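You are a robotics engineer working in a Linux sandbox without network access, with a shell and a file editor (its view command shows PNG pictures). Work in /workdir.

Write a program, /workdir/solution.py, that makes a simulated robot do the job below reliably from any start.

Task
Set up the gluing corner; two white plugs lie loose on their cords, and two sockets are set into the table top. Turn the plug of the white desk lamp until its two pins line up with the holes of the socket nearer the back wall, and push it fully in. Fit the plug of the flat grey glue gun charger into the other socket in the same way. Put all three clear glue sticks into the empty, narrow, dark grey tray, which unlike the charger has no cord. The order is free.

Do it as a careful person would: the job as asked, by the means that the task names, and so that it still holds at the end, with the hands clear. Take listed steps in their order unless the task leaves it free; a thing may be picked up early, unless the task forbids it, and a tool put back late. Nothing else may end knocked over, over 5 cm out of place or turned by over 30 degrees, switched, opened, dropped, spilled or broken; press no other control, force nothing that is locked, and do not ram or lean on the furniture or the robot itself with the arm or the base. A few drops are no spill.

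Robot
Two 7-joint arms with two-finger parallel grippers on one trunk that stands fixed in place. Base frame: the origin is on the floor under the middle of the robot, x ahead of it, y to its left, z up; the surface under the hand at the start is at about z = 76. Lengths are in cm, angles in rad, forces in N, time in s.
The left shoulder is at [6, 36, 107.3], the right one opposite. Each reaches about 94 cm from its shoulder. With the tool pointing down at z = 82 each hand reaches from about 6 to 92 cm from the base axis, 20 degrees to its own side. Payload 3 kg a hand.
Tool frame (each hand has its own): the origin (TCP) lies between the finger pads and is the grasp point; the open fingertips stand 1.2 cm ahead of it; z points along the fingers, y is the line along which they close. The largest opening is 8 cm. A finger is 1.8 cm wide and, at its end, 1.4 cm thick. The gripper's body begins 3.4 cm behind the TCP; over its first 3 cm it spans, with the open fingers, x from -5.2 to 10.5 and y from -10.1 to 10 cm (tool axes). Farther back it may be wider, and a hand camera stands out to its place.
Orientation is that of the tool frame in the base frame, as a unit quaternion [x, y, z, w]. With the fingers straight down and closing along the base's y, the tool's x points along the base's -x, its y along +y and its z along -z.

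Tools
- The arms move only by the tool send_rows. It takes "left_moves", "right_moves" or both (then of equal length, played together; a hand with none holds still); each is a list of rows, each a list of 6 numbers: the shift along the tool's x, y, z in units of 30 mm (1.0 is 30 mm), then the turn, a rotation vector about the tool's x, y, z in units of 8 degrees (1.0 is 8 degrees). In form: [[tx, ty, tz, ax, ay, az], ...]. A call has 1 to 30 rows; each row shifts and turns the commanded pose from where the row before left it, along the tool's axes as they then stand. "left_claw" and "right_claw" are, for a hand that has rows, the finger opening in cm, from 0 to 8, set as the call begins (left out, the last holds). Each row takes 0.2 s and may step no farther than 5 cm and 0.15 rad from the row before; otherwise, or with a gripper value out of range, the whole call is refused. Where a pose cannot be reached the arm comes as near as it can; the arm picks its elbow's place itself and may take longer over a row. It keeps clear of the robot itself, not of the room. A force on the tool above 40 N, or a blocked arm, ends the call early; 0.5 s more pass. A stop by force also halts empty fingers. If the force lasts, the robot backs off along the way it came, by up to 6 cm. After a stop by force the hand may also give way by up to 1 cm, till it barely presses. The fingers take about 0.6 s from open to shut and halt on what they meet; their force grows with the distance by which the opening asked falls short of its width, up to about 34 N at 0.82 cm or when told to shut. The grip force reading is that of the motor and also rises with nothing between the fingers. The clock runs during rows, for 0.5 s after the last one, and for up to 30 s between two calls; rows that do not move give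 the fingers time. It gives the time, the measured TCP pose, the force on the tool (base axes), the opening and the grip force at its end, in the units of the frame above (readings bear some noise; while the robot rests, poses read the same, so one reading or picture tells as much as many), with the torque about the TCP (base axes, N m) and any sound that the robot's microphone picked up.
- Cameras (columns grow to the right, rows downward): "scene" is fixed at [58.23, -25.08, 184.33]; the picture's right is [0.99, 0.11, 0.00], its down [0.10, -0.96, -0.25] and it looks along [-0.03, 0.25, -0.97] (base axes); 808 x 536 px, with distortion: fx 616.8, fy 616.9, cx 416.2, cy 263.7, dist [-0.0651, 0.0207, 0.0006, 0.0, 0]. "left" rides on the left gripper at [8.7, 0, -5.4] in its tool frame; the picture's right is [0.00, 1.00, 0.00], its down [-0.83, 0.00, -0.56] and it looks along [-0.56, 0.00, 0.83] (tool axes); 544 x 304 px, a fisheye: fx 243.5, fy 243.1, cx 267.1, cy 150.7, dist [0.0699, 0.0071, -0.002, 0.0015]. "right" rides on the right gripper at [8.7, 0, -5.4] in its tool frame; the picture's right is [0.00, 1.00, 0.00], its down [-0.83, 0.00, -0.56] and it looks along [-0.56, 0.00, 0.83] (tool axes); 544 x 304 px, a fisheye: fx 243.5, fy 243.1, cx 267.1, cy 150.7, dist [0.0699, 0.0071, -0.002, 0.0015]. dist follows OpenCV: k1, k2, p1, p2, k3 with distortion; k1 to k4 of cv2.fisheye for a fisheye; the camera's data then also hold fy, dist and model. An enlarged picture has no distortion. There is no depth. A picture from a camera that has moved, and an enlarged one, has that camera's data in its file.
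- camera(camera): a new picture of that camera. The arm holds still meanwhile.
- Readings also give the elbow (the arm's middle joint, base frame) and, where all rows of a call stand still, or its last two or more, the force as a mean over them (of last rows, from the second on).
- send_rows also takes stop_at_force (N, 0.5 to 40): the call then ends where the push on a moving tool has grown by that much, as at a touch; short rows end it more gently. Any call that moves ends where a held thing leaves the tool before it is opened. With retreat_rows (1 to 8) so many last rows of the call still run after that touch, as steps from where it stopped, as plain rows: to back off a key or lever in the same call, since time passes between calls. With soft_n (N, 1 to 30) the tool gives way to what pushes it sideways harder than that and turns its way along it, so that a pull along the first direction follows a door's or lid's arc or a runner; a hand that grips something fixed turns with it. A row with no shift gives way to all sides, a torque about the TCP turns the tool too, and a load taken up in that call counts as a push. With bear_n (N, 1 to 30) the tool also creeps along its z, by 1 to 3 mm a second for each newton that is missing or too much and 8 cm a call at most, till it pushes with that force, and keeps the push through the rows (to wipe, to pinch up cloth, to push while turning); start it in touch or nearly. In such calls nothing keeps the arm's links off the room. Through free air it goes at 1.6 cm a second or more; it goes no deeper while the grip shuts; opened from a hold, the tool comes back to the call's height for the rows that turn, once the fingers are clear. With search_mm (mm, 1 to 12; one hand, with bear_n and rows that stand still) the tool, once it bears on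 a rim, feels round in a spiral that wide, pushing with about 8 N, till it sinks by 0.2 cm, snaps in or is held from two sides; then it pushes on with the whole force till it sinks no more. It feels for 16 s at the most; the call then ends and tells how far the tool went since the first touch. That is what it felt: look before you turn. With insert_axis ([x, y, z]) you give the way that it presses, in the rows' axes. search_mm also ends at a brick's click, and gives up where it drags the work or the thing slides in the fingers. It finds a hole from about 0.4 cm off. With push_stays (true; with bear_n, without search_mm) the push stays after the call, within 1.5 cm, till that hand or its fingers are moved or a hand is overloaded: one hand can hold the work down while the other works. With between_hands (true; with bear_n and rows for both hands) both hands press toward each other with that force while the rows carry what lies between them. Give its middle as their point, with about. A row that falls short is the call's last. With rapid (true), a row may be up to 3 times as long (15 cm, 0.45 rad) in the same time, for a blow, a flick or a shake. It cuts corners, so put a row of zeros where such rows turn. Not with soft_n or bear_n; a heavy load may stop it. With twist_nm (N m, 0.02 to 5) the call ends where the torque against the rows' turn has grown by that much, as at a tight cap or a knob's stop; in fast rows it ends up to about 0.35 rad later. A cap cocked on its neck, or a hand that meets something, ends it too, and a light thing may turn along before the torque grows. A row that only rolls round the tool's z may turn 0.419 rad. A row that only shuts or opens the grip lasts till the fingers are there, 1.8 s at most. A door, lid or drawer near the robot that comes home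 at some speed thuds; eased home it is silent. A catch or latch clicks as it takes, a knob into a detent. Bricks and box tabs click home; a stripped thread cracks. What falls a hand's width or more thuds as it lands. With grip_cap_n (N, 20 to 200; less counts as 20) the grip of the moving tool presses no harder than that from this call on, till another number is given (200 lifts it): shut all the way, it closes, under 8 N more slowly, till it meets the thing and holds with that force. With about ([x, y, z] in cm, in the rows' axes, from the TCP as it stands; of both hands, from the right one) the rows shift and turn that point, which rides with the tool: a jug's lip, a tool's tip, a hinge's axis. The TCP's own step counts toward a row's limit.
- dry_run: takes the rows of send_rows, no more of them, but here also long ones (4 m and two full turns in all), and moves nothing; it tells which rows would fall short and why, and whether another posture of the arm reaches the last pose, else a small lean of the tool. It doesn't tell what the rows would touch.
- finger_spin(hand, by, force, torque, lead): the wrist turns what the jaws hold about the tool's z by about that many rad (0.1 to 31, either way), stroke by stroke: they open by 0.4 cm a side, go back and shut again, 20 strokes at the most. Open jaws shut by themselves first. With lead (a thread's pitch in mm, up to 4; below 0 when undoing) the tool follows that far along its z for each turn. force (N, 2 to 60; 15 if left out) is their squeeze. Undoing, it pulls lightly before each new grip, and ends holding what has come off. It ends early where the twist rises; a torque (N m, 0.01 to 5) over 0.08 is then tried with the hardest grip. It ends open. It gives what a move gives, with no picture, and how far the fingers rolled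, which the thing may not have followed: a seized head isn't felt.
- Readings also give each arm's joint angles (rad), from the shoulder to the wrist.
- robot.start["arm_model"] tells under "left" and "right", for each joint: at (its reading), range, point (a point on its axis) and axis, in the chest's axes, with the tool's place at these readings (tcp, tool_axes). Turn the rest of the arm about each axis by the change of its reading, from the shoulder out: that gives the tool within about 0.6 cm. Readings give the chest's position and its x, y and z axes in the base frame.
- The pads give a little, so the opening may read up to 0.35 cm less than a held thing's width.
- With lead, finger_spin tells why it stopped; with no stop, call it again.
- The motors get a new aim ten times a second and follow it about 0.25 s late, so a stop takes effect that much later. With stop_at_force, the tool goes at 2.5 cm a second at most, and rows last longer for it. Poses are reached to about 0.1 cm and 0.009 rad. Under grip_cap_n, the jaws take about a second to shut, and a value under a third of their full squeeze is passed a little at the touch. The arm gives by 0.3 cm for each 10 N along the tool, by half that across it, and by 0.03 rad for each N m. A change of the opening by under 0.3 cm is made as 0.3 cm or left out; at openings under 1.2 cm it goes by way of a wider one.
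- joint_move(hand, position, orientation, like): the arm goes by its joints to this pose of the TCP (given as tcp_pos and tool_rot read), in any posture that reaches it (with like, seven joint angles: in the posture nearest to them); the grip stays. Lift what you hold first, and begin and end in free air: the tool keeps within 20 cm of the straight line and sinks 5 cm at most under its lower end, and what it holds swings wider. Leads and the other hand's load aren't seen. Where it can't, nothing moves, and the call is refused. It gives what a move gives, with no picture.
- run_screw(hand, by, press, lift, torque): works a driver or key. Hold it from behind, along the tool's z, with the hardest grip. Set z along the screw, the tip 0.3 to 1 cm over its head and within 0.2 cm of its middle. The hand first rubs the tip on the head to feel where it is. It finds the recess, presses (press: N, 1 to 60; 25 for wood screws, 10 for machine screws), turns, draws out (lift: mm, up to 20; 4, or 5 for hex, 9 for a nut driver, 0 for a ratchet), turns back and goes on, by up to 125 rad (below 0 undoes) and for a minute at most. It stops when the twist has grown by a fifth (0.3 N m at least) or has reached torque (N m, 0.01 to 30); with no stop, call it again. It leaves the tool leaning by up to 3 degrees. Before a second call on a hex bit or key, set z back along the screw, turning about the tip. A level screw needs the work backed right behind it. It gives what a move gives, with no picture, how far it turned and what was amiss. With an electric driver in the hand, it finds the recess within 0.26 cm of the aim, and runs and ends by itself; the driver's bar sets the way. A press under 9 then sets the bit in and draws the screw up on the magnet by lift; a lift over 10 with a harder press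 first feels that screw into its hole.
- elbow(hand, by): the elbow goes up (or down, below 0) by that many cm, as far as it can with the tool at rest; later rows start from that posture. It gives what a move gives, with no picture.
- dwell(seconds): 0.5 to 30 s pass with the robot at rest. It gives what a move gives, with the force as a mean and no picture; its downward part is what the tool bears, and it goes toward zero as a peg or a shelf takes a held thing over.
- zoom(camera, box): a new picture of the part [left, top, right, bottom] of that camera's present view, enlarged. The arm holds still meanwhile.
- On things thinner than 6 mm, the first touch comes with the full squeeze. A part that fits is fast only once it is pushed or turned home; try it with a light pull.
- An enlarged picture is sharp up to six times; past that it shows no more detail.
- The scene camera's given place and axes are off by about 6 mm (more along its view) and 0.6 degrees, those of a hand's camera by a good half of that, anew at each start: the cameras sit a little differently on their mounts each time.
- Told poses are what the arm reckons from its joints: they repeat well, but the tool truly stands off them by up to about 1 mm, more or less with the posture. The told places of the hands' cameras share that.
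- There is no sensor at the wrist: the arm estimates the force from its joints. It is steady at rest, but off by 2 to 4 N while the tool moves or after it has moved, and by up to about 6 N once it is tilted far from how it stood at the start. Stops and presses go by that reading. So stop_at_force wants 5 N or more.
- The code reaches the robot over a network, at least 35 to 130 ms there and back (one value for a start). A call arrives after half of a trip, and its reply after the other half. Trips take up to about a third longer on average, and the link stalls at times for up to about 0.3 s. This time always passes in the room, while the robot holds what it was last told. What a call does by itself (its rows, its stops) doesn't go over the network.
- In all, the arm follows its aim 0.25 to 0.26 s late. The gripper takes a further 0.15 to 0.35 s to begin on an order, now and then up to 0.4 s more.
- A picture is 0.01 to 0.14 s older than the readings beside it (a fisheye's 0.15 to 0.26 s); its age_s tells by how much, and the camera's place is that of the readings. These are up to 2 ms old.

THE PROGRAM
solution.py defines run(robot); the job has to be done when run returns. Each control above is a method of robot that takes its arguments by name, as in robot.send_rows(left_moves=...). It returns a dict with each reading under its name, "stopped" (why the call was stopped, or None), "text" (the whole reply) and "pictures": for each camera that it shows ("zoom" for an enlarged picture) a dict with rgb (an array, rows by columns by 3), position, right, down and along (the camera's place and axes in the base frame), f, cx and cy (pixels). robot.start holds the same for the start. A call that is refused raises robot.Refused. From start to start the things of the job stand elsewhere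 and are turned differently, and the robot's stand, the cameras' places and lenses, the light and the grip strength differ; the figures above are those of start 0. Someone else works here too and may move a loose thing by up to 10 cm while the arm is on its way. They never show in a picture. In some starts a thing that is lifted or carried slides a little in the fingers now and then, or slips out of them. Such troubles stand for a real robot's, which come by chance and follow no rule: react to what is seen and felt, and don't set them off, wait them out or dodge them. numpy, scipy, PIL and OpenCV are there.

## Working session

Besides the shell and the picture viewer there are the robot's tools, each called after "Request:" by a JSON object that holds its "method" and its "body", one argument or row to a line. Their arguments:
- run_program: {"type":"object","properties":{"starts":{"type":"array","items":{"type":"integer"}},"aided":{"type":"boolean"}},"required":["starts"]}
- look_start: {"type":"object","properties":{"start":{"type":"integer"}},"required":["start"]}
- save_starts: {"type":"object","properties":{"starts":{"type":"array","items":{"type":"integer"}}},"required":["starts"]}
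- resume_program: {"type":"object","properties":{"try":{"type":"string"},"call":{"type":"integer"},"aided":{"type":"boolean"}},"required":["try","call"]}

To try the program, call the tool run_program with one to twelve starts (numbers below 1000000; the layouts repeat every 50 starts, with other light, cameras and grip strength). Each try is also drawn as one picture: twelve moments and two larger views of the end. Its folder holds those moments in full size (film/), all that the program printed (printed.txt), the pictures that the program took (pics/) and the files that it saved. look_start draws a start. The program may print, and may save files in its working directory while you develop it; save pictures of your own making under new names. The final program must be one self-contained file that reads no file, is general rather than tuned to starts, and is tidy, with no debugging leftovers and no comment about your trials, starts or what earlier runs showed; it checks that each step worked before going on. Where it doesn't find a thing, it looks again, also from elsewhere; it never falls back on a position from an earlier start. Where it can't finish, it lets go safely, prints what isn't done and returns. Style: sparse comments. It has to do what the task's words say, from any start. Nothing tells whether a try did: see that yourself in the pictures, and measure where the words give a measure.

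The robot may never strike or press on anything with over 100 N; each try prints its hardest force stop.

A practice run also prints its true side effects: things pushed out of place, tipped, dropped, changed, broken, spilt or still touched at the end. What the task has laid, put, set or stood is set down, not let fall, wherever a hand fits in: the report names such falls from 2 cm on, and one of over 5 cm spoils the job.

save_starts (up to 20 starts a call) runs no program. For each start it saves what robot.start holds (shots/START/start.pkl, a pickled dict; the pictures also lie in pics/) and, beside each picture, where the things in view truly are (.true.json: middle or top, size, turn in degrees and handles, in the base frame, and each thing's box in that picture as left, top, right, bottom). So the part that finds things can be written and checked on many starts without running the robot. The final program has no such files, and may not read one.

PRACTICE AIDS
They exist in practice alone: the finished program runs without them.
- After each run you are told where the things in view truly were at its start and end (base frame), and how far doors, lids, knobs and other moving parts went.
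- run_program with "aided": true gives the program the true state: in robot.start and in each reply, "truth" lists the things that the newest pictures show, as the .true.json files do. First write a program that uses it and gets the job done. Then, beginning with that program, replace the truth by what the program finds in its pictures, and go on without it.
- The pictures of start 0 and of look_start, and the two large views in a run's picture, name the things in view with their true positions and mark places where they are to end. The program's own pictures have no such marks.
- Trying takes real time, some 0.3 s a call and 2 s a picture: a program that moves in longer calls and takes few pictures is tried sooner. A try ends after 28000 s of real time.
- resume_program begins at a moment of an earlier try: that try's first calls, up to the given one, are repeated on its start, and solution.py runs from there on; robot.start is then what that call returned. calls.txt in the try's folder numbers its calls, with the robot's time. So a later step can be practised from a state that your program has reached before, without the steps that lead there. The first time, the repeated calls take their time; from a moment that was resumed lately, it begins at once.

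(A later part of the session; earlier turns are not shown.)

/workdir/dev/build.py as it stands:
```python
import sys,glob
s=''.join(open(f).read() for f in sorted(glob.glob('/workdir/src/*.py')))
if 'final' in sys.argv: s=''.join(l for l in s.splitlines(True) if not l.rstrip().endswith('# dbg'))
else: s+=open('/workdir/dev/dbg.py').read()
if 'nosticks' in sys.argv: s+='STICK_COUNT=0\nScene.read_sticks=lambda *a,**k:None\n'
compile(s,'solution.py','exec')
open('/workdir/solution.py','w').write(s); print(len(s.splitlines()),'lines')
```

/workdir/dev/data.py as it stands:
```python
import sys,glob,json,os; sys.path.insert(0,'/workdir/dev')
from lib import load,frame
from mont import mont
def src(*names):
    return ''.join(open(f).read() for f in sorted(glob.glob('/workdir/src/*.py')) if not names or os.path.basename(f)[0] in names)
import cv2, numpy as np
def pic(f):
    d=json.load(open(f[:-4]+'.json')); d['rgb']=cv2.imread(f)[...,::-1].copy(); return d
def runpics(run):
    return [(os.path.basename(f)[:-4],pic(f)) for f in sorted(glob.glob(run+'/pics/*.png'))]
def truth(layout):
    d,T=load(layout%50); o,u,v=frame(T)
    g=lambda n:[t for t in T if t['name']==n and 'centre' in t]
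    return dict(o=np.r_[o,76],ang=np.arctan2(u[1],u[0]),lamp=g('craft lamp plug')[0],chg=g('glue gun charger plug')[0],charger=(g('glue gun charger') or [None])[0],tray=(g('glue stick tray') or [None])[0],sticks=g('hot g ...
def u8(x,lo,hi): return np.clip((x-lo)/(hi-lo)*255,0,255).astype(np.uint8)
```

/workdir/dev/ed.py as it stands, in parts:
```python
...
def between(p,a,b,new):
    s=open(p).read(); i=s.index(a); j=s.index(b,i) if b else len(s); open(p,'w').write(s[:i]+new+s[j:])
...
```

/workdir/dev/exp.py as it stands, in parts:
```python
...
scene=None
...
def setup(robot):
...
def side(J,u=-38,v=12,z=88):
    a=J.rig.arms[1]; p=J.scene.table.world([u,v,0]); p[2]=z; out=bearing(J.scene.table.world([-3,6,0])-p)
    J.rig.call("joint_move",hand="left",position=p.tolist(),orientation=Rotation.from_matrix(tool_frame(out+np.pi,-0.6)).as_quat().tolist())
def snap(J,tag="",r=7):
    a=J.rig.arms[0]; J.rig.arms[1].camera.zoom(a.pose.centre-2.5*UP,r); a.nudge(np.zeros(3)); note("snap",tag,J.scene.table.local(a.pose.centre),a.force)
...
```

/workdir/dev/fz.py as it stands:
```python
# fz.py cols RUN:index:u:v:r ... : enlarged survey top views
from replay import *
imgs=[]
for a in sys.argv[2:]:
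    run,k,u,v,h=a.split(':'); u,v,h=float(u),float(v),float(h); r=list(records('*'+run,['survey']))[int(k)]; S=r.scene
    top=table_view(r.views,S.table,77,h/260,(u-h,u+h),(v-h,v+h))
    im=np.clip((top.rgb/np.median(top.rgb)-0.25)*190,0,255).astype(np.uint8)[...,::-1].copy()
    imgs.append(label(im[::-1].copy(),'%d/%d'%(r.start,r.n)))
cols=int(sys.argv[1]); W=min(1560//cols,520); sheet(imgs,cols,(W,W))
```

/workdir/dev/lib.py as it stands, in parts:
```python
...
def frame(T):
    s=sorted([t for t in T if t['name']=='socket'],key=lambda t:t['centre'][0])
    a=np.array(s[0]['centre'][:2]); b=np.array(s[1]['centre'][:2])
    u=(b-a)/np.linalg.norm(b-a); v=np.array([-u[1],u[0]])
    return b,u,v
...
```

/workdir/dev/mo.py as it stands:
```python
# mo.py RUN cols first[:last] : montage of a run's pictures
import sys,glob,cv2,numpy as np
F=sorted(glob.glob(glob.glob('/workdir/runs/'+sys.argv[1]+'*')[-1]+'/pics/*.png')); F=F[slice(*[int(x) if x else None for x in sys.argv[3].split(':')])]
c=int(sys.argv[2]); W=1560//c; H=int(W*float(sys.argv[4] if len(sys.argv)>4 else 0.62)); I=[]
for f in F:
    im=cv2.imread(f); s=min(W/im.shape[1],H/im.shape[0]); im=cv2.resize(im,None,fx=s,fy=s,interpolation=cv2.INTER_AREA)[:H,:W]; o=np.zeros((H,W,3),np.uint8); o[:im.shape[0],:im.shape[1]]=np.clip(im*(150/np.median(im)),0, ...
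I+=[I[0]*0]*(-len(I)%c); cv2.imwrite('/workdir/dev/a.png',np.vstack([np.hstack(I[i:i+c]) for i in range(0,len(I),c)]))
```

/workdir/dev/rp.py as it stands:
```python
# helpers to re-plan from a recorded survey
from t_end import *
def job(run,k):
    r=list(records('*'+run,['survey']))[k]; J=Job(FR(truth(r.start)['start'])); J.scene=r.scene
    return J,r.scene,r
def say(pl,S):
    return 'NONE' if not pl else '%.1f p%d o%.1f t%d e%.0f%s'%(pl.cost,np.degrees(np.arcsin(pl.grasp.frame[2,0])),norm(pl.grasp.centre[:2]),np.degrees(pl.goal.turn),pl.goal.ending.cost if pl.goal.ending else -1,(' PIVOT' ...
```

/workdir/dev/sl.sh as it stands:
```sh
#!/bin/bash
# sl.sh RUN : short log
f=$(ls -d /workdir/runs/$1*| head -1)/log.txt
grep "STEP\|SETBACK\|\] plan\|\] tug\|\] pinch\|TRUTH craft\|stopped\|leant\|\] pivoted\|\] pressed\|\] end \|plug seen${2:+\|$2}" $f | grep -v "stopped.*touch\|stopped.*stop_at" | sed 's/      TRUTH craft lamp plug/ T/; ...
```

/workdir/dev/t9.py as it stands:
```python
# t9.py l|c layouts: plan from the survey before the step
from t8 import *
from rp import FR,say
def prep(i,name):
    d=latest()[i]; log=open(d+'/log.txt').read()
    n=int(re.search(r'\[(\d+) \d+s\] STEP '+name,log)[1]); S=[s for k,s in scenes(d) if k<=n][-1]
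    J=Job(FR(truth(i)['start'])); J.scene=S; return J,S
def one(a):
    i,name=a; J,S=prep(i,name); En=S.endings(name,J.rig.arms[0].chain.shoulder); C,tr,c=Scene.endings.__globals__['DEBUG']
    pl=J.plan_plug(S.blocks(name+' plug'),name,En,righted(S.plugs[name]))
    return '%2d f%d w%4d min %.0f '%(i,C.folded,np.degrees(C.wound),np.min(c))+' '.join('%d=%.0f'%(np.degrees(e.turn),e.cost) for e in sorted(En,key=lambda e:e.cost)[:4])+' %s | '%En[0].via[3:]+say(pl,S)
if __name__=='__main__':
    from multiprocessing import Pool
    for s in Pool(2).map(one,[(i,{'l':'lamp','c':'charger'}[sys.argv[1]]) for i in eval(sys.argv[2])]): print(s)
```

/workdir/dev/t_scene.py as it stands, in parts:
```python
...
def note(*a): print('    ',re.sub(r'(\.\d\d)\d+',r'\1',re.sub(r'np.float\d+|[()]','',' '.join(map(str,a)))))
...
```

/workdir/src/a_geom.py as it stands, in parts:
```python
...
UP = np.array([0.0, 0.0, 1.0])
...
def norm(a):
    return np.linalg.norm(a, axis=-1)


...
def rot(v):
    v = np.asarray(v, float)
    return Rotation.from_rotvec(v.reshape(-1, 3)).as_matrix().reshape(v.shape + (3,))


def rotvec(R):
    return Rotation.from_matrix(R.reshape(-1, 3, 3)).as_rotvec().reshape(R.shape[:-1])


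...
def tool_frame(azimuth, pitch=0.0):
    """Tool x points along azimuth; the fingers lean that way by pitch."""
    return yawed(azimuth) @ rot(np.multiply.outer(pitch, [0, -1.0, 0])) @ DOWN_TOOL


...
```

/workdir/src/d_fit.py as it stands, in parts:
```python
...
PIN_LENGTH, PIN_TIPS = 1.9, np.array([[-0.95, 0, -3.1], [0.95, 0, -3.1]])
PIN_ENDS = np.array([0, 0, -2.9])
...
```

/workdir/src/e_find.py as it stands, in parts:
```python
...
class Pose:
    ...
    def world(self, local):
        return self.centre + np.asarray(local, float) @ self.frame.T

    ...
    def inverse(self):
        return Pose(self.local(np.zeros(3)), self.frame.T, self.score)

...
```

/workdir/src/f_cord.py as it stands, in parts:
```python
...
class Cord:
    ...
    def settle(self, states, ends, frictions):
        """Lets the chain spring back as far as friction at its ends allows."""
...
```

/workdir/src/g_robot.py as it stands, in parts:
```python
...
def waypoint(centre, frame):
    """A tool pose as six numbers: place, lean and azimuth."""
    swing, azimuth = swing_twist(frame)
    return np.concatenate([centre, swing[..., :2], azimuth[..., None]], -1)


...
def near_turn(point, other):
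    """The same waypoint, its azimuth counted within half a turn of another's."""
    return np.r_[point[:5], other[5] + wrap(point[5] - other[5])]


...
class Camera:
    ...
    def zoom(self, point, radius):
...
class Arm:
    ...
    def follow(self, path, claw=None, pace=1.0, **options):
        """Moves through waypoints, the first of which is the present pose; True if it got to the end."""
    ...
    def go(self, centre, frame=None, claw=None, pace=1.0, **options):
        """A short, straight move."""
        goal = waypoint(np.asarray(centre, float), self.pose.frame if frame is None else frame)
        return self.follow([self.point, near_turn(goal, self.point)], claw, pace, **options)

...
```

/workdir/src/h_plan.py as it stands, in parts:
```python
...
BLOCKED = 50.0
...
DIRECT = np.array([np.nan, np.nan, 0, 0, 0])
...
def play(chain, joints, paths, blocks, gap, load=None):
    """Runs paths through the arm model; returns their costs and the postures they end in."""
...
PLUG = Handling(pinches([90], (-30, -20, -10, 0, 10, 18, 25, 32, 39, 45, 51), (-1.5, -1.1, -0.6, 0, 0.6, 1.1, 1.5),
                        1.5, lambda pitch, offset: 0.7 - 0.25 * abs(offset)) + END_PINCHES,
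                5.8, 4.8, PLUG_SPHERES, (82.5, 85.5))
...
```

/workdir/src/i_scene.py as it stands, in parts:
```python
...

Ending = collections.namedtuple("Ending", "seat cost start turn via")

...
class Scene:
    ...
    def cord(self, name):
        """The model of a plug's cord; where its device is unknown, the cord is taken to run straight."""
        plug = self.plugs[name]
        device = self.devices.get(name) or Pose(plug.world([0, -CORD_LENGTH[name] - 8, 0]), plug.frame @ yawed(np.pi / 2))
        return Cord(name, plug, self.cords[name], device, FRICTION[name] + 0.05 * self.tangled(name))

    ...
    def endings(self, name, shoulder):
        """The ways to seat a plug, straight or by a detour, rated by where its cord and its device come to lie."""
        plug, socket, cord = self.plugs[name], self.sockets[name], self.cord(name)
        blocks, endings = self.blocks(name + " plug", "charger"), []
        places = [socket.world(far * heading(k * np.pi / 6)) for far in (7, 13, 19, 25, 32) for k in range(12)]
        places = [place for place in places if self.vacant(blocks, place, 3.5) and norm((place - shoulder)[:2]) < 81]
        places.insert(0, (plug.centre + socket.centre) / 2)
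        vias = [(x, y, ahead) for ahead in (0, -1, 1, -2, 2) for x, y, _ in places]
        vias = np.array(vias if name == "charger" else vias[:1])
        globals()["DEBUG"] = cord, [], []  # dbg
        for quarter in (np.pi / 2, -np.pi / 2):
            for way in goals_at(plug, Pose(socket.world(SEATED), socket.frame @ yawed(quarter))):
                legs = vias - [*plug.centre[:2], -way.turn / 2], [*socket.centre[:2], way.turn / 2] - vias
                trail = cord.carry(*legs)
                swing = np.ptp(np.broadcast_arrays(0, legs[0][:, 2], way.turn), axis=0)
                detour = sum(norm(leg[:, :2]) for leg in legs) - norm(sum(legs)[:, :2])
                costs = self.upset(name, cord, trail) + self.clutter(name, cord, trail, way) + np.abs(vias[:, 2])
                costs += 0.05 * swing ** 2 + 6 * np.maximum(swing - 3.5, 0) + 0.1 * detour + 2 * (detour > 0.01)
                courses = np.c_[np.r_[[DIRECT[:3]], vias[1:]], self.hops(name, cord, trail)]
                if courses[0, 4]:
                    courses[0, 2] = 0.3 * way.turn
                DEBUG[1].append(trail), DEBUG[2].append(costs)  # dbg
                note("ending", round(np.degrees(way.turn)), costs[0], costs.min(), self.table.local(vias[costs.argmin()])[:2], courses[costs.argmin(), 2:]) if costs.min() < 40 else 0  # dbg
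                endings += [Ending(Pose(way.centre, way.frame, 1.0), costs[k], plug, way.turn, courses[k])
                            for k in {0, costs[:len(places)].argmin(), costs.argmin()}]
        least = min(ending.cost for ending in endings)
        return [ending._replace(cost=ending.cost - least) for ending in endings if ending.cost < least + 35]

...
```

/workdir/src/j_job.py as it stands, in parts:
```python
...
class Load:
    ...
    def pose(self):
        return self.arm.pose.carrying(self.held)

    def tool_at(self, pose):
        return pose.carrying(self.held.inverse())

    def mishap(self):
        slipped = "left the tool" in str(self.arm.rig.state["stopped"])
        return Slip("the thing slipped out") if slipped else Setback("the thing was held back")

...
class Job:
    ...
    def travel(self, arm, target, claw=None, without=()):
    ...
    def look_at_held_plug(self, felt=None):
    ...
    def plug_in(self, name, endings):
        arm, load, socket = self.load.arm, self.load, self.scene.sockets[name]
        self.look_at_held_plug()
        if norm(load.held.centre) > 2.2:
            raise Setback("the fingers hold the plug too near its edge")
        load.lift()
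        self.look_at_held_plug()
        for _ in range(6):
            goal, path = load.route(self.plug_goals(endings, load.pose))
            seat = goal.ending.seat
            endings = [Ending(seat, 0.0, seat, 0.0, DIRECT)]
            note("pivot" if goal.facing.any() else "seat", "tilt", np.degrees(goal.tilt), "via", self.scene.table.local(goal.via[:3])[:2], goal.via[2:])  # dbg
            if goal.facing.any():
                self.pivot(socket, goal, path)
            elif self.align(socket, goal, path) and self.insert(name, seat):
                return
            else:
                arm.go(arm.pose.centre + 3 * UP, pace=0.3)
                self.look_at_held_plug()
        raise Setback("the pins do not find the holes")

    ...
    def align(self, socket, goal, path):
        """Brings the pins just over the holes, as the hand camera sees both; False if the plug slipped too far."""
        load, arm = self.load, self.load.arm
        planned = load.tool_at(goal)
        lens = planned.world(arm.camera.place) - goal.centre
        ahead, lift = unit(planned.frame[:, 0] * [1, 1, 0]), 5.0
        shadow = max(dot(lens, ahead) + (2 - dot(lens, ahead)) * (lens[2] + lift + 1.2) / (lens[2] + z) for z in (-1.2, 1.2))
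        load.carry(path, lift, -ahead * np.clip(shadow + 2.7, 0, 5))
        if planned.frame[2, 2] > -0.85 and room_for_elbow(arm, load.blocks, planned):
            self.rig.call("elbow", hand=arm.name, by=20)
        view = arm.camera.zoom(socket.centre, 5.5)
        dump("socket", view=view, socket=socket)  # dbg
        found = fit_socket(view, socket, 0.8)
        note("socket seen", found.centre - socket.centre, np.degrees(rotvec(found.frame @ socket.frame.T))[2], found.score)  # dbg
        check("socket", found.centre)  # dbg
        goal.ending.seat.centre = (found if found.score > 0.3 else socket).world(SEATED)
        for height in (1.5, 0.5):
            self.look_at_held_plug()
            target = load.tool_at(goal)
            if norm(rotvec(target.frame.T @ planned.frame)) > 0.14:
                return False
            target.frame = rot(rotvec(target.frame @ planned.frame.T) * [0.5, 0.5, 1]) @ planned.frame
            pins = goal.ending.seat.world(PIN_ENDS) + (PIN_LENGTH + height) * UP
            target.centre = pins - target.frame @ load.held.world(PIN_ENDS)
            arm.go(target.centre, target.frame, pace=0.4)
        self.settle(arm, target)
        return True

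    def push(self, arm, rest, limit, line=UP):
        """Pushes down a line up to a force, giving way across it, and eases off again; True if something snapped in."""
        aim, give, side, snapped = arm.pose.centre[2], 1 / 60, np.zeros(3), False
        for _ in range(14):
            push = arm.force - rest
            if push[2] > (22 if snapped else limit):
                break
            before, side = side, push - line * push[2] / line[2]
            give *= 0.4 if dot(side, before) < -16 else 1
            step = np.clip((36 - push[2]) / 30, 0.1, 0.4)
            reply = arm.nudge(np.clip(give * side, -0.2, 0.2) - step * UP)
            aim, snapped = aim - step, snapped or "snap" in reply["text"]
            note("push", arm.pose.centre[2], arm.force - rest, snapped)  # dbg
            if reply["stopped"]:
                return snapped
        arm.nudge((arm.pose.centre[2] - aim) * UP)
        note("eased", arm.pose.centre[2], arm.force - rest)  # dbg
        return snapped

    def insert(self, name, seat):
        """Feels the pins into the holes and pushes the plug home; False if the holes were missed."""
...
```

View /workdir/dev/b.png

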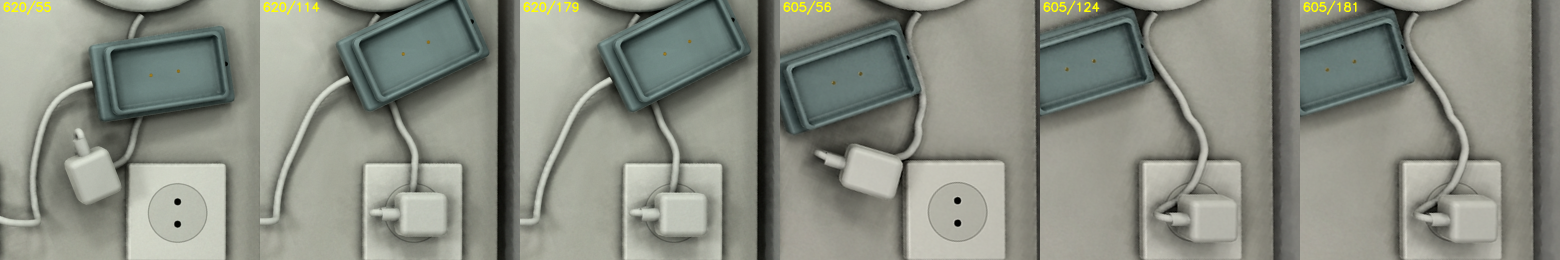

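```bash
cd /workdir; dev/sl.sh 063_start620 "ending\|pivot tilt\|strand" | grep -v " T err\| row \|Tc err\|plug seen" | awk '/STEP lamp/{c++} c>=3' | awk '{k=$2; if(k=="plan"&&p=="plan") a[n]=$0; else a[++n]=$0; p=k} END{for(i=1;i<=n;i++)print a[i]}' | sed 's/ending \([-0-9]*\) \([0-9.]*\) .*\] \[\(.*\)/e \1 \2 \3/' | cut -c1-100; cd dev; python3 fz.py 6 $(for k in 6 7 8 10 11 12 13 14 15 17 18 19; do echo 063_start620:$k:-5:6:12; done)
```

```text
[188] STEP lamp
[188] e -179 9.55 -0.94 5.85 6.00]
[190] plan 25.90 grasp [-0.00 -1.00 0.40] 42.00 skew 0.00 goal [-8.46 8.54 2.20] turn -30.00
[209] STEP lamp
[209] e -168 25.24 -0.88 6.00 6.00]
[213] plan 33.83 grasp [-0.76 0.00 1.78] 25.00 skew 0.00 goal [-12.68 7.50 2.19] turn 30.00
[233] STEP lamp
[233] e -156 25.74 -0.82 6.00 6.00]
[235] plan 11.02 grasp [0.00 1.10 0.42] -30.00 skew -11.00 goal [-0.26 0.00 1.19] turn -156.51
[241] pivot tilt 28.65 via [nan nan] [0.12 6.00 6.00]
[245] pivoted [-10.25 -3.82 1.63] [-0.24 -0.25 0.17] lean [15.16 33.68] rel [-3.91 -61.56 -1.87]
[269] end 1.10 [12.38 2.68 0.24] False
[288] pressed [0.25 -0.22 0.67] False
[301] strand [[-2.76 0.29] [-4.23 0.59] [-5.68 0.29] [-7.06 -0.29]]
[301] SETBACK the cord cannot be reached
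[316] STEP lamp
[316] e -179 8.60 -0.94 5.89 6.00]
[318] plan 32.13 grasp [-0.00 -1.00 0.40] 42.00 skew 0.00 goal [-8.38 8.58 2.20] turn -30.00
[337] STEP lamp
[337] e -173 25.78 -0.91 6.00 6.00]
[339] plan 27.07 grasp [-0.19 0.00 0.46] -24.19 skew 0.00 goal [-11.41 3.47 2.20] turn 0.00
[358] STEP lamp
[358] e -121 23.50 -0.63 6.00 6.00]
[366] plan 32.33 grasp [0.85 0.53 0.40] 0.00 skew 0.00 goal [-11.67 14.78 2.12] turn -90.00
[386] STEP lamp
[386] e -102 25.89 -0.53 6.00 6.00]
[388] plan 14.46 grasp [0.00 1.50 0.32] -30.00 skew 0.00 goal [-0.26 0.00 1.19] turn -100.79
[395] SETBACK the thing slipped out
[411] STEP lamp
[411] e -116 25.77 -0.61 6.00 6.00]
[413] plan 10.82 grasp [0.00 0.60 0.55] -30.00 skew 0.00 goal [-0.26 0.00 1.19] turn -114.79
[447] end 0.95 [27.70 4.27 -7.27] False
[464] pressed [0.08 0.11 0.55] False
[477] strand [[2.73 0.00] [3.76 1.06] [4.87 2.06] [6.20 2.73]]
[477] SETBACK the plug stands on its cord
[486] STEP lamp
[488] plan 4.33 grasp [0.00 0.60 0.55] 45.00 skew 0.00 goal [0.00 0.00 1.20] turn 0.16
[517] end 1.51 [23.01 4.33 -2.44] False
[535] pressed [0.09 0.11 0.44] False
[549] strand [[2.73 -0.59] [3.69 0.55] [4.58 1.75] [5.95 2.33]]
[549] SETBACK the plug stands on its cord
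[558] STEP lamp
[560] plan 5.08 grasp [0.00 1.10 0.42] 39.00 skew 0.00 goal [0.00 0.00 1.20] turn 0.03
[580] end 1.34 [0.17 -0.40 6.15] False
[596] pressed [0.29 0.15 0.14] TrueTraceback (most recent call last):
  File "/workdir/dev/fz.py", line 5, in <module>
    run,k,u,v,h=a.split(':'); u,v,h=float(u),float(v),float(h); r=list(records('*'+run,['survey']))[int(k)]; S=r.scene
                                                                  ~~~~~~~~~~~~~~~~~~~~~~~~~~~~~~~~~^^^^^^^^
IndexError: list index out of range
```

View /workdir/dev/a.png

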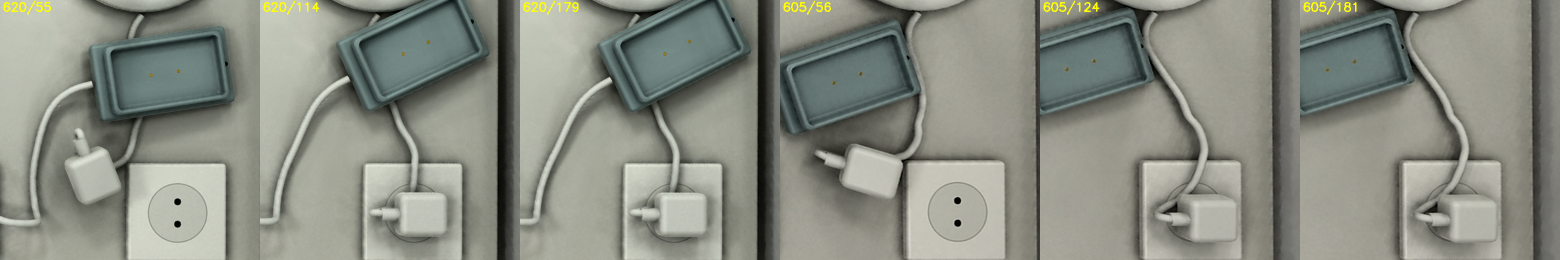

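```bash
cd /workdir/dev; python3 fz.py 6 $(for k in 6 7 13 14 16 18; do echo 063_start620:$k:-5:6:12; done)
```

```text
(no output)
```

View /workdir/dev/a.png

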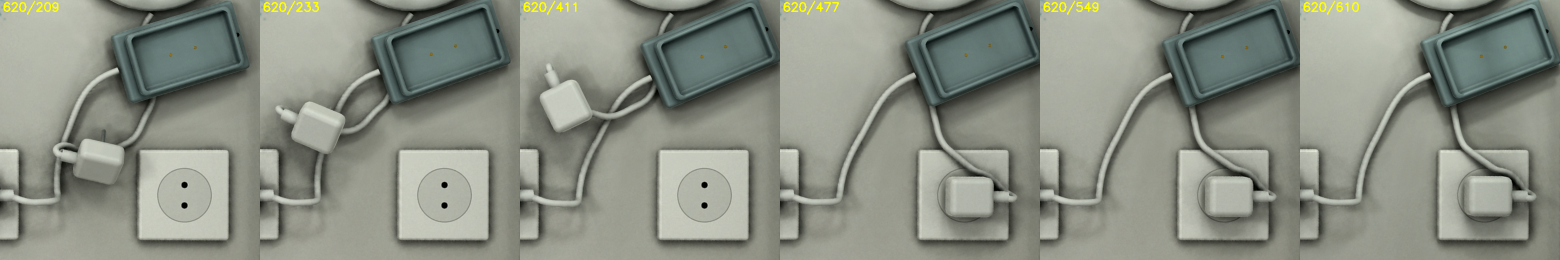

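```bash
cd /workdir; sed -n 111,118p runs/063_start605/calls.txt | tr '\n' ';'; cat > dev/e11.py <<'EOF'
def run(robot):
    J=setup(robot); a=J.rig.arms[0]; T=J.scene.table; p=T.world([-2.5,0,0.5])
    a.camera.zoom(p,5)
    for (u,v,z),az,pitch in (((-12,3,6),-20,0.7),((-11,8,6),-50,0.7),((-13,-5,6),20,0.7)):
        try: J.travel(a,Pose(T.world([u,v,z]),tool_frame(T.yaw+np.radians(az)+np.pi,-pitch)),8.0); a.camera.zoom(p,4)
        except Setback as e: print(e)
EOF
python3 dev/exp.py dev/e11.py 063_start605 2
```

```text
111 185.8 s send_rows;112 188.2 s send_rows;113 189.1 s send_rows;114 190.3 s send_rows;115 190.4 s zoom;116 197.5 s send_rows;117 198.5 s send_rows;118 198.6 s camera;
```

Request:
{"method": "resume_program", "body": {
  "try": "063_start605",
  "call": 115,
  "aided": true
}}

```text
start 605: the program ran to its end; ended at 203 s after 10 calls; force stops 0; side effects: none; picture: runs/064_start605/film.png
truly, at the start (base frame, cm): glue gun charger plug middle [67.6, 2.5, 78.1], turned 169.0 degrees; socket middle [74.8, -16.9, 75.8], turned -87.0 degrees; craft lamp plug middle [85.9, -12.4, 78.0], turned -101.0 degrees; socket middle [94.2, -15.9, 75.8], turned -87.0 degrees; hot glue stick middle [42.0, 3.2, 76.3], turned 132.0 degrees; glue stick tray top [29.6, 19.0, 76.2], turned 108.0 degrees; hot glue stick middle [27.6, -10.4, 76.3], turned -132.0 degrees; hot glue stick middle [41.2, 20.8, 76.3], turned -51.0 degrees; lamp arm middle [83.0, 30.3, 117.2], turned to -60.0 degrees (shut -60.0, open 60.0); silicone glue mat middle [56.1, 24.7, 76.1], turned -84.0 degrees; glue gun charger cord middle [73.3, 3.8, 77.1]; plain butterfly candle holder middle [85.3, 28.7, 81.4], turned -95.0 degrees; lamp key middle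 [85.1, 8.7, 78.0], slid to -0.0 (shut 0.0, open 0.2); craft lamp middle [89.9, 8.9, 95.9], turned -87.0 degrees; polishing cloth middle [74.4, -53.2, 88.3], its own corners [[60.9, -40.8, 88.3], [61.9, -65.7, 88.3], [87.1, -65.0, 88.3], [86.1, -40.1, 88.4]], 100% lying open; spray paint button middle [94.0, -38.9, 104.4], slid to -0.0 (shut 0.0, open 0.2)
truly, at the end (base frame, cm): glue gun charger plug middle [74.8, -16.9, 77.2], turned -87.0 degrees; socket middle [74.8, -16.9, 75.8], turned -87.0 degrees; craft lamp plug middle [94.3, -15.9, 77.6], turned -87.0 degrees; socket middle [94.2, -15.9, 75.8], turned -87.0 degrees; hot glue stick middle [42.0, 3.2, 76.3], turned 132.0 degrees; glue stick tray top [29.6, 19.0, 76.2], turned 108.0 degrees; hot glue stick middle [27.6, -10.4, 76.3], turned -132.0 degrees; hot glue stick middle [41.2, 20.8, 76.3], turned -51.0 degrees; glue gun charger middle [83.8, -3.9, 77.0], turned -160.0 degrees; craft lamp cord middle [92.1, -9.0, 77.1]; glue gun charger cord middle [71.9, -12.2, 77.1]; glue gun switch middle [34.1, 48.5, 89.1], slid to 0.0 (shut 0.0, open 0.7); lamp key middle [85.1, 8.7, 78.0], slid to -0.0 (shut 0.0, open 0.2); craft lamp middle [89.9, 8.9, 95.9], turned -87.0 degrees; cordless glue gun middle [34.3, 44.8, 82.4], turned -87.0 degrees; jewelled butterfly candle holder middle [55.5, 59.4, 77.8], turned 157.0 degrees
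truly, parts that move: lamp arm turns from -60 (shut) to 60 (open) degrees: -60 at the start, -60 to -60 on the way, -60 at the end; lamp key slides from 0 (shut) to 2 (open) mm: -0 at the start, -0 to -0 on the way, -0 at the end; spray paint button slides from 0 (shut) to 2 (open) mm: -0 at the start, -0 to -0 on the way, -0 at the end; tweezers leg turns from 0 (shut) to 4 (open) degrees: -0 at the start, -0 to -0 on the way, -0 at the end; glue gun switch slides from 0 (shut) to 7 (open) mm: 0 at the start, 0 to 0 on the way, 0 at the end
there is no clear way for the arm
```

```bash
cd /workdir; python3 dev/mo.py 064 4 -4: 1
```

```text
(no output)
```

View /workdir/dev/a.png

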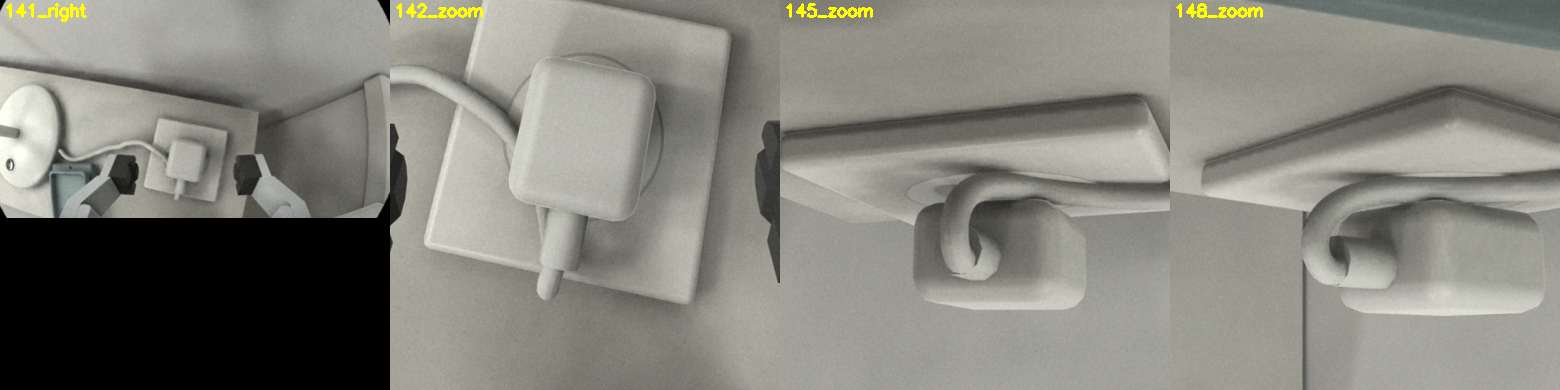

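```bash
cd /workdir; sed -n 76,88p runs/063_start605/calls.txt | tr '\n' ';'; grep "^\[8[0-9] " runs/063_start605/log.txt | cut -c1-90 | head -12; cat > dev/e11.py <<'EOF'
def run(robot):
    J=setup(robot); a=J.rig.arms[0]; T=J.scene.table; p0=a.pose; side(J,-36,20,86)
    def at(u,v,z):
        a.go(p0.centre+T.frame@[u,v,z],pace=0.3); a.camera.zoom(a.pose.centre+T.frame@[0,2,-2],7); snap(J)
    at(0,0,0); at(-8,-1,0); at(-8,-1,-1.1); at(-5.5,-1,-1.1); a.go(p0.centre+T.frame@[-5,-1,-0.2],pace=0.3); at(-3,-1,-0.2); at(0,0,-0.2)
EOF
python3 dev/exp.py dev/e11.py 063_start605 1
```

```text
76 139.1 s send_rows;77 139.2 s zoom;78 141.2 s send_rows;79 141.3 s zoom;80 143.5 s send_rows;81 144.5 s elbow;82 144.6 s zoom;83 144.9 s zoom;84 147.3 s send_rows;85 147.3 s zoom;86 149.0 s send_rows;87 149.8 s send_rows;88 150.6 s send_rows;[80 144s] elbow [[0.20 1.07 -0.05 1.24 -0.94 0.05 -2.09] [0.32 1.07 -0.19 1.30 -0.56 -0.02
[81 144s]    text: right hand out of reach, approached as far as the arm can: row 1
[82 144s] socket seen [-0.16 0.20 0.00] -0.09 0.72
[82 144s]       TRUTH socket err [-0.04 0.02 1.10] z 75.80
[82 144s] gap 3.56
[83 144s] held [0.18 0.04 1.83] was [0.17 -0.07 1.75] [0.11 0.57 0.54] 0.42
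[83 144s]       TRUTH craft lamp plug err [-0.09 0.05 -0.14] z 82.20 yaw err 0.06 tilt 4.1
[84 147s] gap 3.56
[85 147s] held [0.21 0.01 1.77] was [0.18 0.04 1.83] [-0.36 -0.64 -0.81] 0.46
[85 147s]       TRUTH craft lamp plug err [-0.16 0.12 -0.07] z 80.70 yaw err 0.39 tilt 5.7
```

Request:
{"method": "resume_program", "body": {
  "try": "063_start605",
  "call": 86,
  "aided": true
}}

```text
start 605: the program ran to its end; ended at 170 s after 30 calls; force stops 0; side effects: task lamp plug is still touched; picture: runs/065_start605/film.png
truly, at the start (base frame, cm): glue gun charger plug middle [67.6, 2.5, 78.1], turned 169.0 degrees; socket middle [74.8, -16.9, 75.8], turned -87.0 degrees; craft lamp plug middle [85.9, -12.4, 78.0], turned -101.0 degrees; socket middle [94.2, -15.9, 75.8], turned -87.0 degrees; hot glue stick middle [42.0, 3.2, 76.3], turned 132.0 degrees; glue stick tray top [29.6, 19.0, 76.2], turned 108.0 degrees; hot glue stick middle [27.6, -10.4, 76.3], turned -132.0 degrees; hot glue stick middle [41.2, 20.8, 76.3], turned -51.0 degrees; lamp arm middle [83.0, 30.3, 117.2], turned to -60.0 degrees (shut -60.0, open 60.0); silicone glue mat middle [56.1, 24.7, 76.1], turned -84.0 degrees; glue gun charger cord middle [73.3, 3.8, 77.1]; plain butterfly candle holder middle [85.3, 28.7, 81.4], turned -95.0 degrees; lamp key middle [85.1, 8.7, 78.0], slid to -0.0 (shut 0.0, open 0.2); craft lamp middle [89.9, 8.9, 95.9], turned -87.0 degrees; polishing cloth middle [74.4, -53.2, 88.3], its own corners [[60.9, -40.8, 88.3], [61.9, -65.7, 88.3], [87.1, -65.0, 88.3], [86.1, -40.1, 88.4]], 100% lying open; spray paint button middle [94.0, -38.9, 104.4], slid to -0.0 (shut 0.0, open 0.2)
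truly, at the end (base frame, cm): glue gun charger plug middle [74.8, -16.9, 77.2], turned -87.0 degrees; socket middle [74.8, -16.9, 75.8], turned -87.0 degrees; craft lamp plug middle [94.3, -16.0, 79.4], turned -87.0 degrees; socket middle [94.2, -15.9, 75.8], turned -87.0 degrees; hot glue stick middle [42.0, 3.2, 76.3], turned 132.0 degrees; glue stick tray top [29.6, 19.0, 76.2], turned 108.0 degrees; hot glue stick middle [27.6, -10.4, 76.3], turned -132.0 degrees; hot glue stick middle [41.2, 20.8, 76.3], turned -51.0 degrees; craft lamp cord middle [90.0, -9.7, 77.4]; glue gun charger middle [82.7, -3.4, 77.0], turned -164.0 degrees; glue gun charger cord middle [71.4, -12.0, 77.1]; silicone glue mat middle [56.1, 24.7, 76.1], turned -84.0 degrees; craft lamp middle [89.9, 8.9, 95.9], turned -87.0 degrees; lamp key middle [85.1, 8.7, 78.0], slid to -0.0 (shut 0.0, open 0.2); silver spray paint middle [94.0, -38.9, 95.8], turned -87.0 degrees; spray paint button middle [94.0, -38.9, 104.4], slid to -0.0 (shut 0.0, open 0.2)
truly, parts that move: lamp arm turns from -60 (shut) to 60 (open) degrees: -60 at the start, -60 to -60 on the way, -60 at the end; lamp key slides from 0 (shut) to 2 (open) mm: -0 at the start, -0 to -0 on the way, -0 at the end; spray paint button slides from 0 (shut) to 2 (open) mm: -0 at the start, -0 to -0 on the way, -0 at the end; tweezers leg turns from 0 (shut) to 4 (open) degrees: -0 at the start, -0 to -0 on the way, -0 at the end; glue gun switch slides from 0 (shut) to 7 (open) mm: 0 at the start, 0 to 0 on the way, 0 at the end
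```

```bash
cd /workdir; python3 dev/mo.py 065 6 -12: 1
```

```text
(no output)
```

View /workdir/dev/a.png

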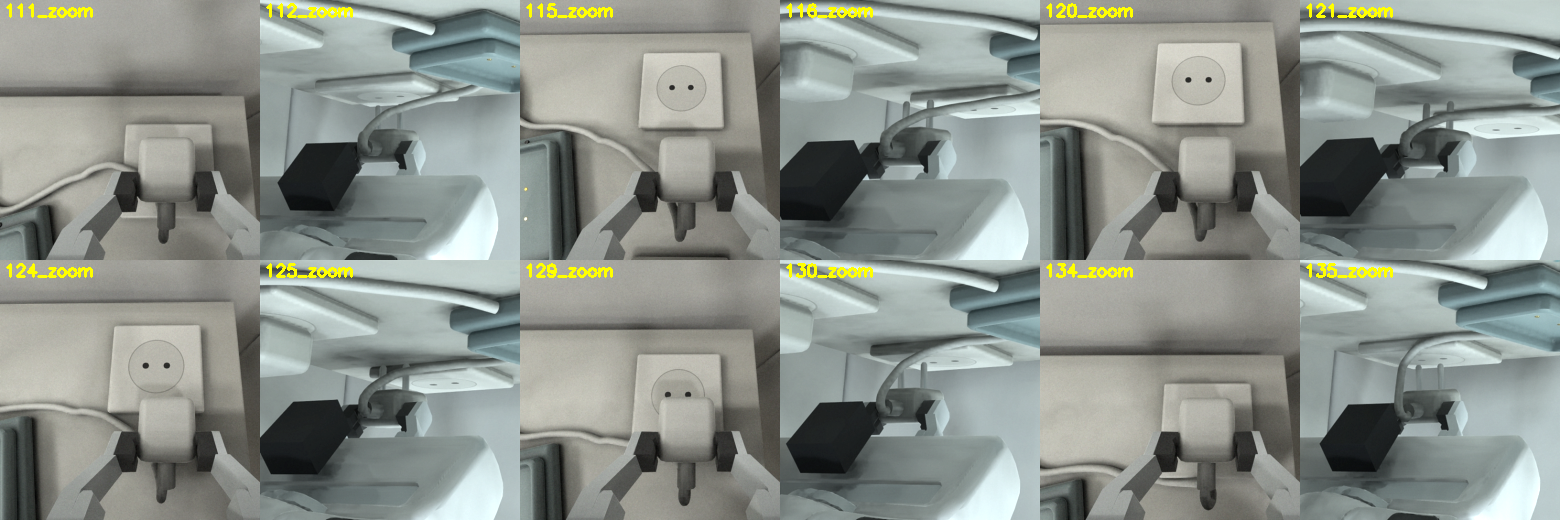

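```bash
cd /workdir; cat > /tmp/e.py <<'EOF'
import sys; sys.path.insert(0,'dev'); from ed import *
sub(I,'"seat cost start turn via")','"seat cost start turn via low")')
sub(I,'''                if courses[0, 4]:
                    courses[0, 2] = 0.3 * way.turn
''','''                if courses[0, 4]:
                    courses[0, 2] = 0.3 * way.turn
                low = name == "lamp" and quarter < 0 and (cord.folded or costs[0] > 5)
''')
sub(I,'costs[k], plug, way.turn, courses[k])','costs[k] - 5 * low, plug, way.turn, courses[k], low)')
sub(J,'endings = [Ending(seat, 0.0, seat, 0.0, DIRECT)]','endings = [Ending(seat, 0.0, seat, 0.0, DIRECT, goal.ending.low)]')
between(J,'        for height in (1.5, 0.5):','    def push(','''        for last, height in enumerate((0.35, 0.35) if goal.ending.low else (1.5, 0.5)):
            self.look_at_held_plug()
            target = load.tool_at(goal)
            if norm(rotvec(target.frame.T @ planned.frame)) > 0.14:
                return False
            target.frame = rot(rotvec(target.frame @ planned.frame.T) * [0.5, 0.5, 1]) @ planned.frame
            pins = goal.ending.seat.world(PIN_ENDS) + (PIN_LENGTH + height) * UP
            target.centre = pins - target.frame @ load.held.world(PIN_ENDS)
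            if goal.ending.low and not last:
                self.skim(socket, target)
            arm.go(target.centre, target.frame, pace=0.4)
        self.settle(arm, target)
        return True

    def skim(self, socket, target):
        """Brings a plug in low over the plate's edge, which keeps the cord from springing in under it."""
        load, arm = self.load, self.load.arm
        paths = np.tile(near_turn(waypoint(target.centre, target.frame), arm.point), (3, 7, 1))
        for path, back in zip(paths, (-8, -6.8, -5.6)):
            path[1:6, :3] += [[back, -1, 1.5], [back, -1, -0.9], [-5.5, -1, -0.9], [-5, -1, 0], [-3, -1, 0]] @ socket.frame.T
            path[0] = arm.point
        grasp = load.held.inverse()
        spheres = np.repeat(PLUG.load(grasp.centre[None], grasp.frame[None])[:, [0, 2]], 3, 0) * [1, 1, 1, 0.8]
        costs, _ = play(arm.chain, np.tile(arm.joints, (3, 1)), paths, load.blocks, arm.gap, spheres)
        note("skim", costs)  # dbg
        if costs.min() < BLOCKED and not arm.follow(paths[(costs + [0, 1, 2]).argmin()], pace=0.25):
            raise load.mishap()

''')
EOF
python3 /tmp/e.py; python3 dev/build.py nosticks; cd dev; sed -i "s/'%d=%.0f'%(np.degrees(e.turn),e.cost)/'%d%s=%.0f'%(np.degrees(e.turn),'L'*int(e.low),e.cost)/" t9.py;  OMP_NUM_THREADS=1 python3 t9.py l "range(50)" | grep L | cut -c1-110
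```

```text
2753 lines
 0 f0 w-123 min 7 69L=0 -110=9 [0. 0.] | 9.4 p-10 o0.6 t69 e0 PIVOT
 1 f1 w -68 min 2 48L=0 -131=17 [6. 6.] | NONE
 2 f1 w  -3 min 31 63L=0 -296L=5 -116=7 [6. 6.] | 16.8 p42 o0.0 t29 e-1 FETCH [-9.  7.]
 4 f0 w 126 min 0 55=0 235L=10 [0. 0.] | 6.4 p39 o0.6 t55 e0
 5 f1 w -95 min 11 13L=0 -166=4 193=32 [6. 6.] | 15.8 p0 o1.1 t13 e0 PIVOT skew -22
 6 f1 w -17 min 10 89L=0 -90=10 [6. 6.] | 1.4 p32 o0.0 t89 e0
 8 f0 w -48 min 9 6L=0 -173=3 [0. 0.] | 8.9 p39 o0.6 t6 e0 skew 22
 9 f0 w  51 min 5 -72=0 107L=2 [0. 0.] | 13.4 p51 o1.1 t-72 e0 skew -22
10 f0 w  33 min 2 59=0 239L=2 [0. 0.] | 13.0 p45 o1.1 t59 e0 skew 22
11 f1 w  66 min 3 -64=0 115L=6 [6. 6.] | 21.6 p52 o2.6 t-29 e-1 FETCH [-4.  8.]
12 f1 w-141 min 2 -36L=0 -216=14 [6. 6.] | 6.4 p45 o1.1 t-36 e0
14 f0 w 114 min 2 114=0 294L=12 [0. 0.] | 3.1 p39 o0.0 t114 e0
15 f0 w  72 min 1 68=0 248L=6 [0. 0.] | 1.4 p32 o0.0 t68 e0
16 f1 w-177 min 12 -9L=0 -189=5 170=34 [2.32 6.  ] | 3.0 p25 o0.0 t-9 e0
18 f0 w  73 min 9 229L=0 49=12 [0. 0.] | 16.5 p35 o1.0 t-29 e-1 FETCH [-16.   9.]
19 f1 w-177 min 2 -60L=0 -240=21 [6. 6.] | 0.5 p-10 o0.0 t-60 e0
20 f1 w -39 min 6 66L=0 -113=11 [6. 6.] | 7.0 p45 o0.6 t66 e0 skew 11
22 f1 w   6 min 2 120L=0 -59=19 [6. 6.] | 4.7 p18 o0.6 t120 e0
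24 f0 w 119 min 3 132=0 312L=14 [0. 0.] | 6.0 p-10 o0.0 t132 e0 PIVOT
25 f1 w -68 min 3 34L=0 -145=16 [6. 6.] | 4.3 p51 o0.0 t34 e0 skew 11
26 f1 w-115 min 2 -5L=0 -185=18 [6. 6.] | 1.4 p32 o0.0 t-5 e0
28 f0 w  41 min 2 70=0 250L=3 [0. 0.] | 14.9 p51 o1.1 t250 e3 skew -11
29 f0 w 160 min 6 103=0 283L=6 -76L=26 [0. 0.] | 19.0 p45 o1.1 t283 e6 skew -11
30 f0 w 153 min 8 110=0 290L=4 -69L=16 [0. 0.] | 7.4 p45 o0.6 t290 e4
31 f0 w -11 min 5 211L=0 31=5 [0. 0.] | 12.4 p45 o0.6 t31 e5 skew 22
32 f0 w -65 min 17 -24L=0 -204=21 155=22 [0. 0.] | NONE
33 f0 w  81 min 2 110=0 290L=10 [0. 0.] | 7.7 p-19 o0.0 t110 e0 PIVOT
43 f0 w 105 min 1 89=0 269L=23 [0. 0.] | 9.9 p-10 o0.6 t89 e0 PIVOT
44 f0 w   6 min 10 77L=0 -102=9 [0. 0.] | 19.0 p41 o0.0 t-29 e-1 FETCH [-6.  8.]
45 f0 w -96 min 13 -69L=0 -249=12 110=31 [0. 0.] | 12.8 p42 o0.0 t-29 e-1 FETCH [-2.  9.]
47 f0 w 157 min 3 99=0 279L=8 -80L=27 [0. 0.] | 7.0 p-19 o0.0 t99 e0 PIVOT
48 f0 w-101 min 15 -175L=0 4=14 [0. 0.] | 27.8 p51 o0.6 t4 e14 skew -22
49 f0 w 157 min 6 176=0 356L=18 -3L=32 [0. 0.] | 19.6 p-10 o1.5 t176 e0 PIVOT
```

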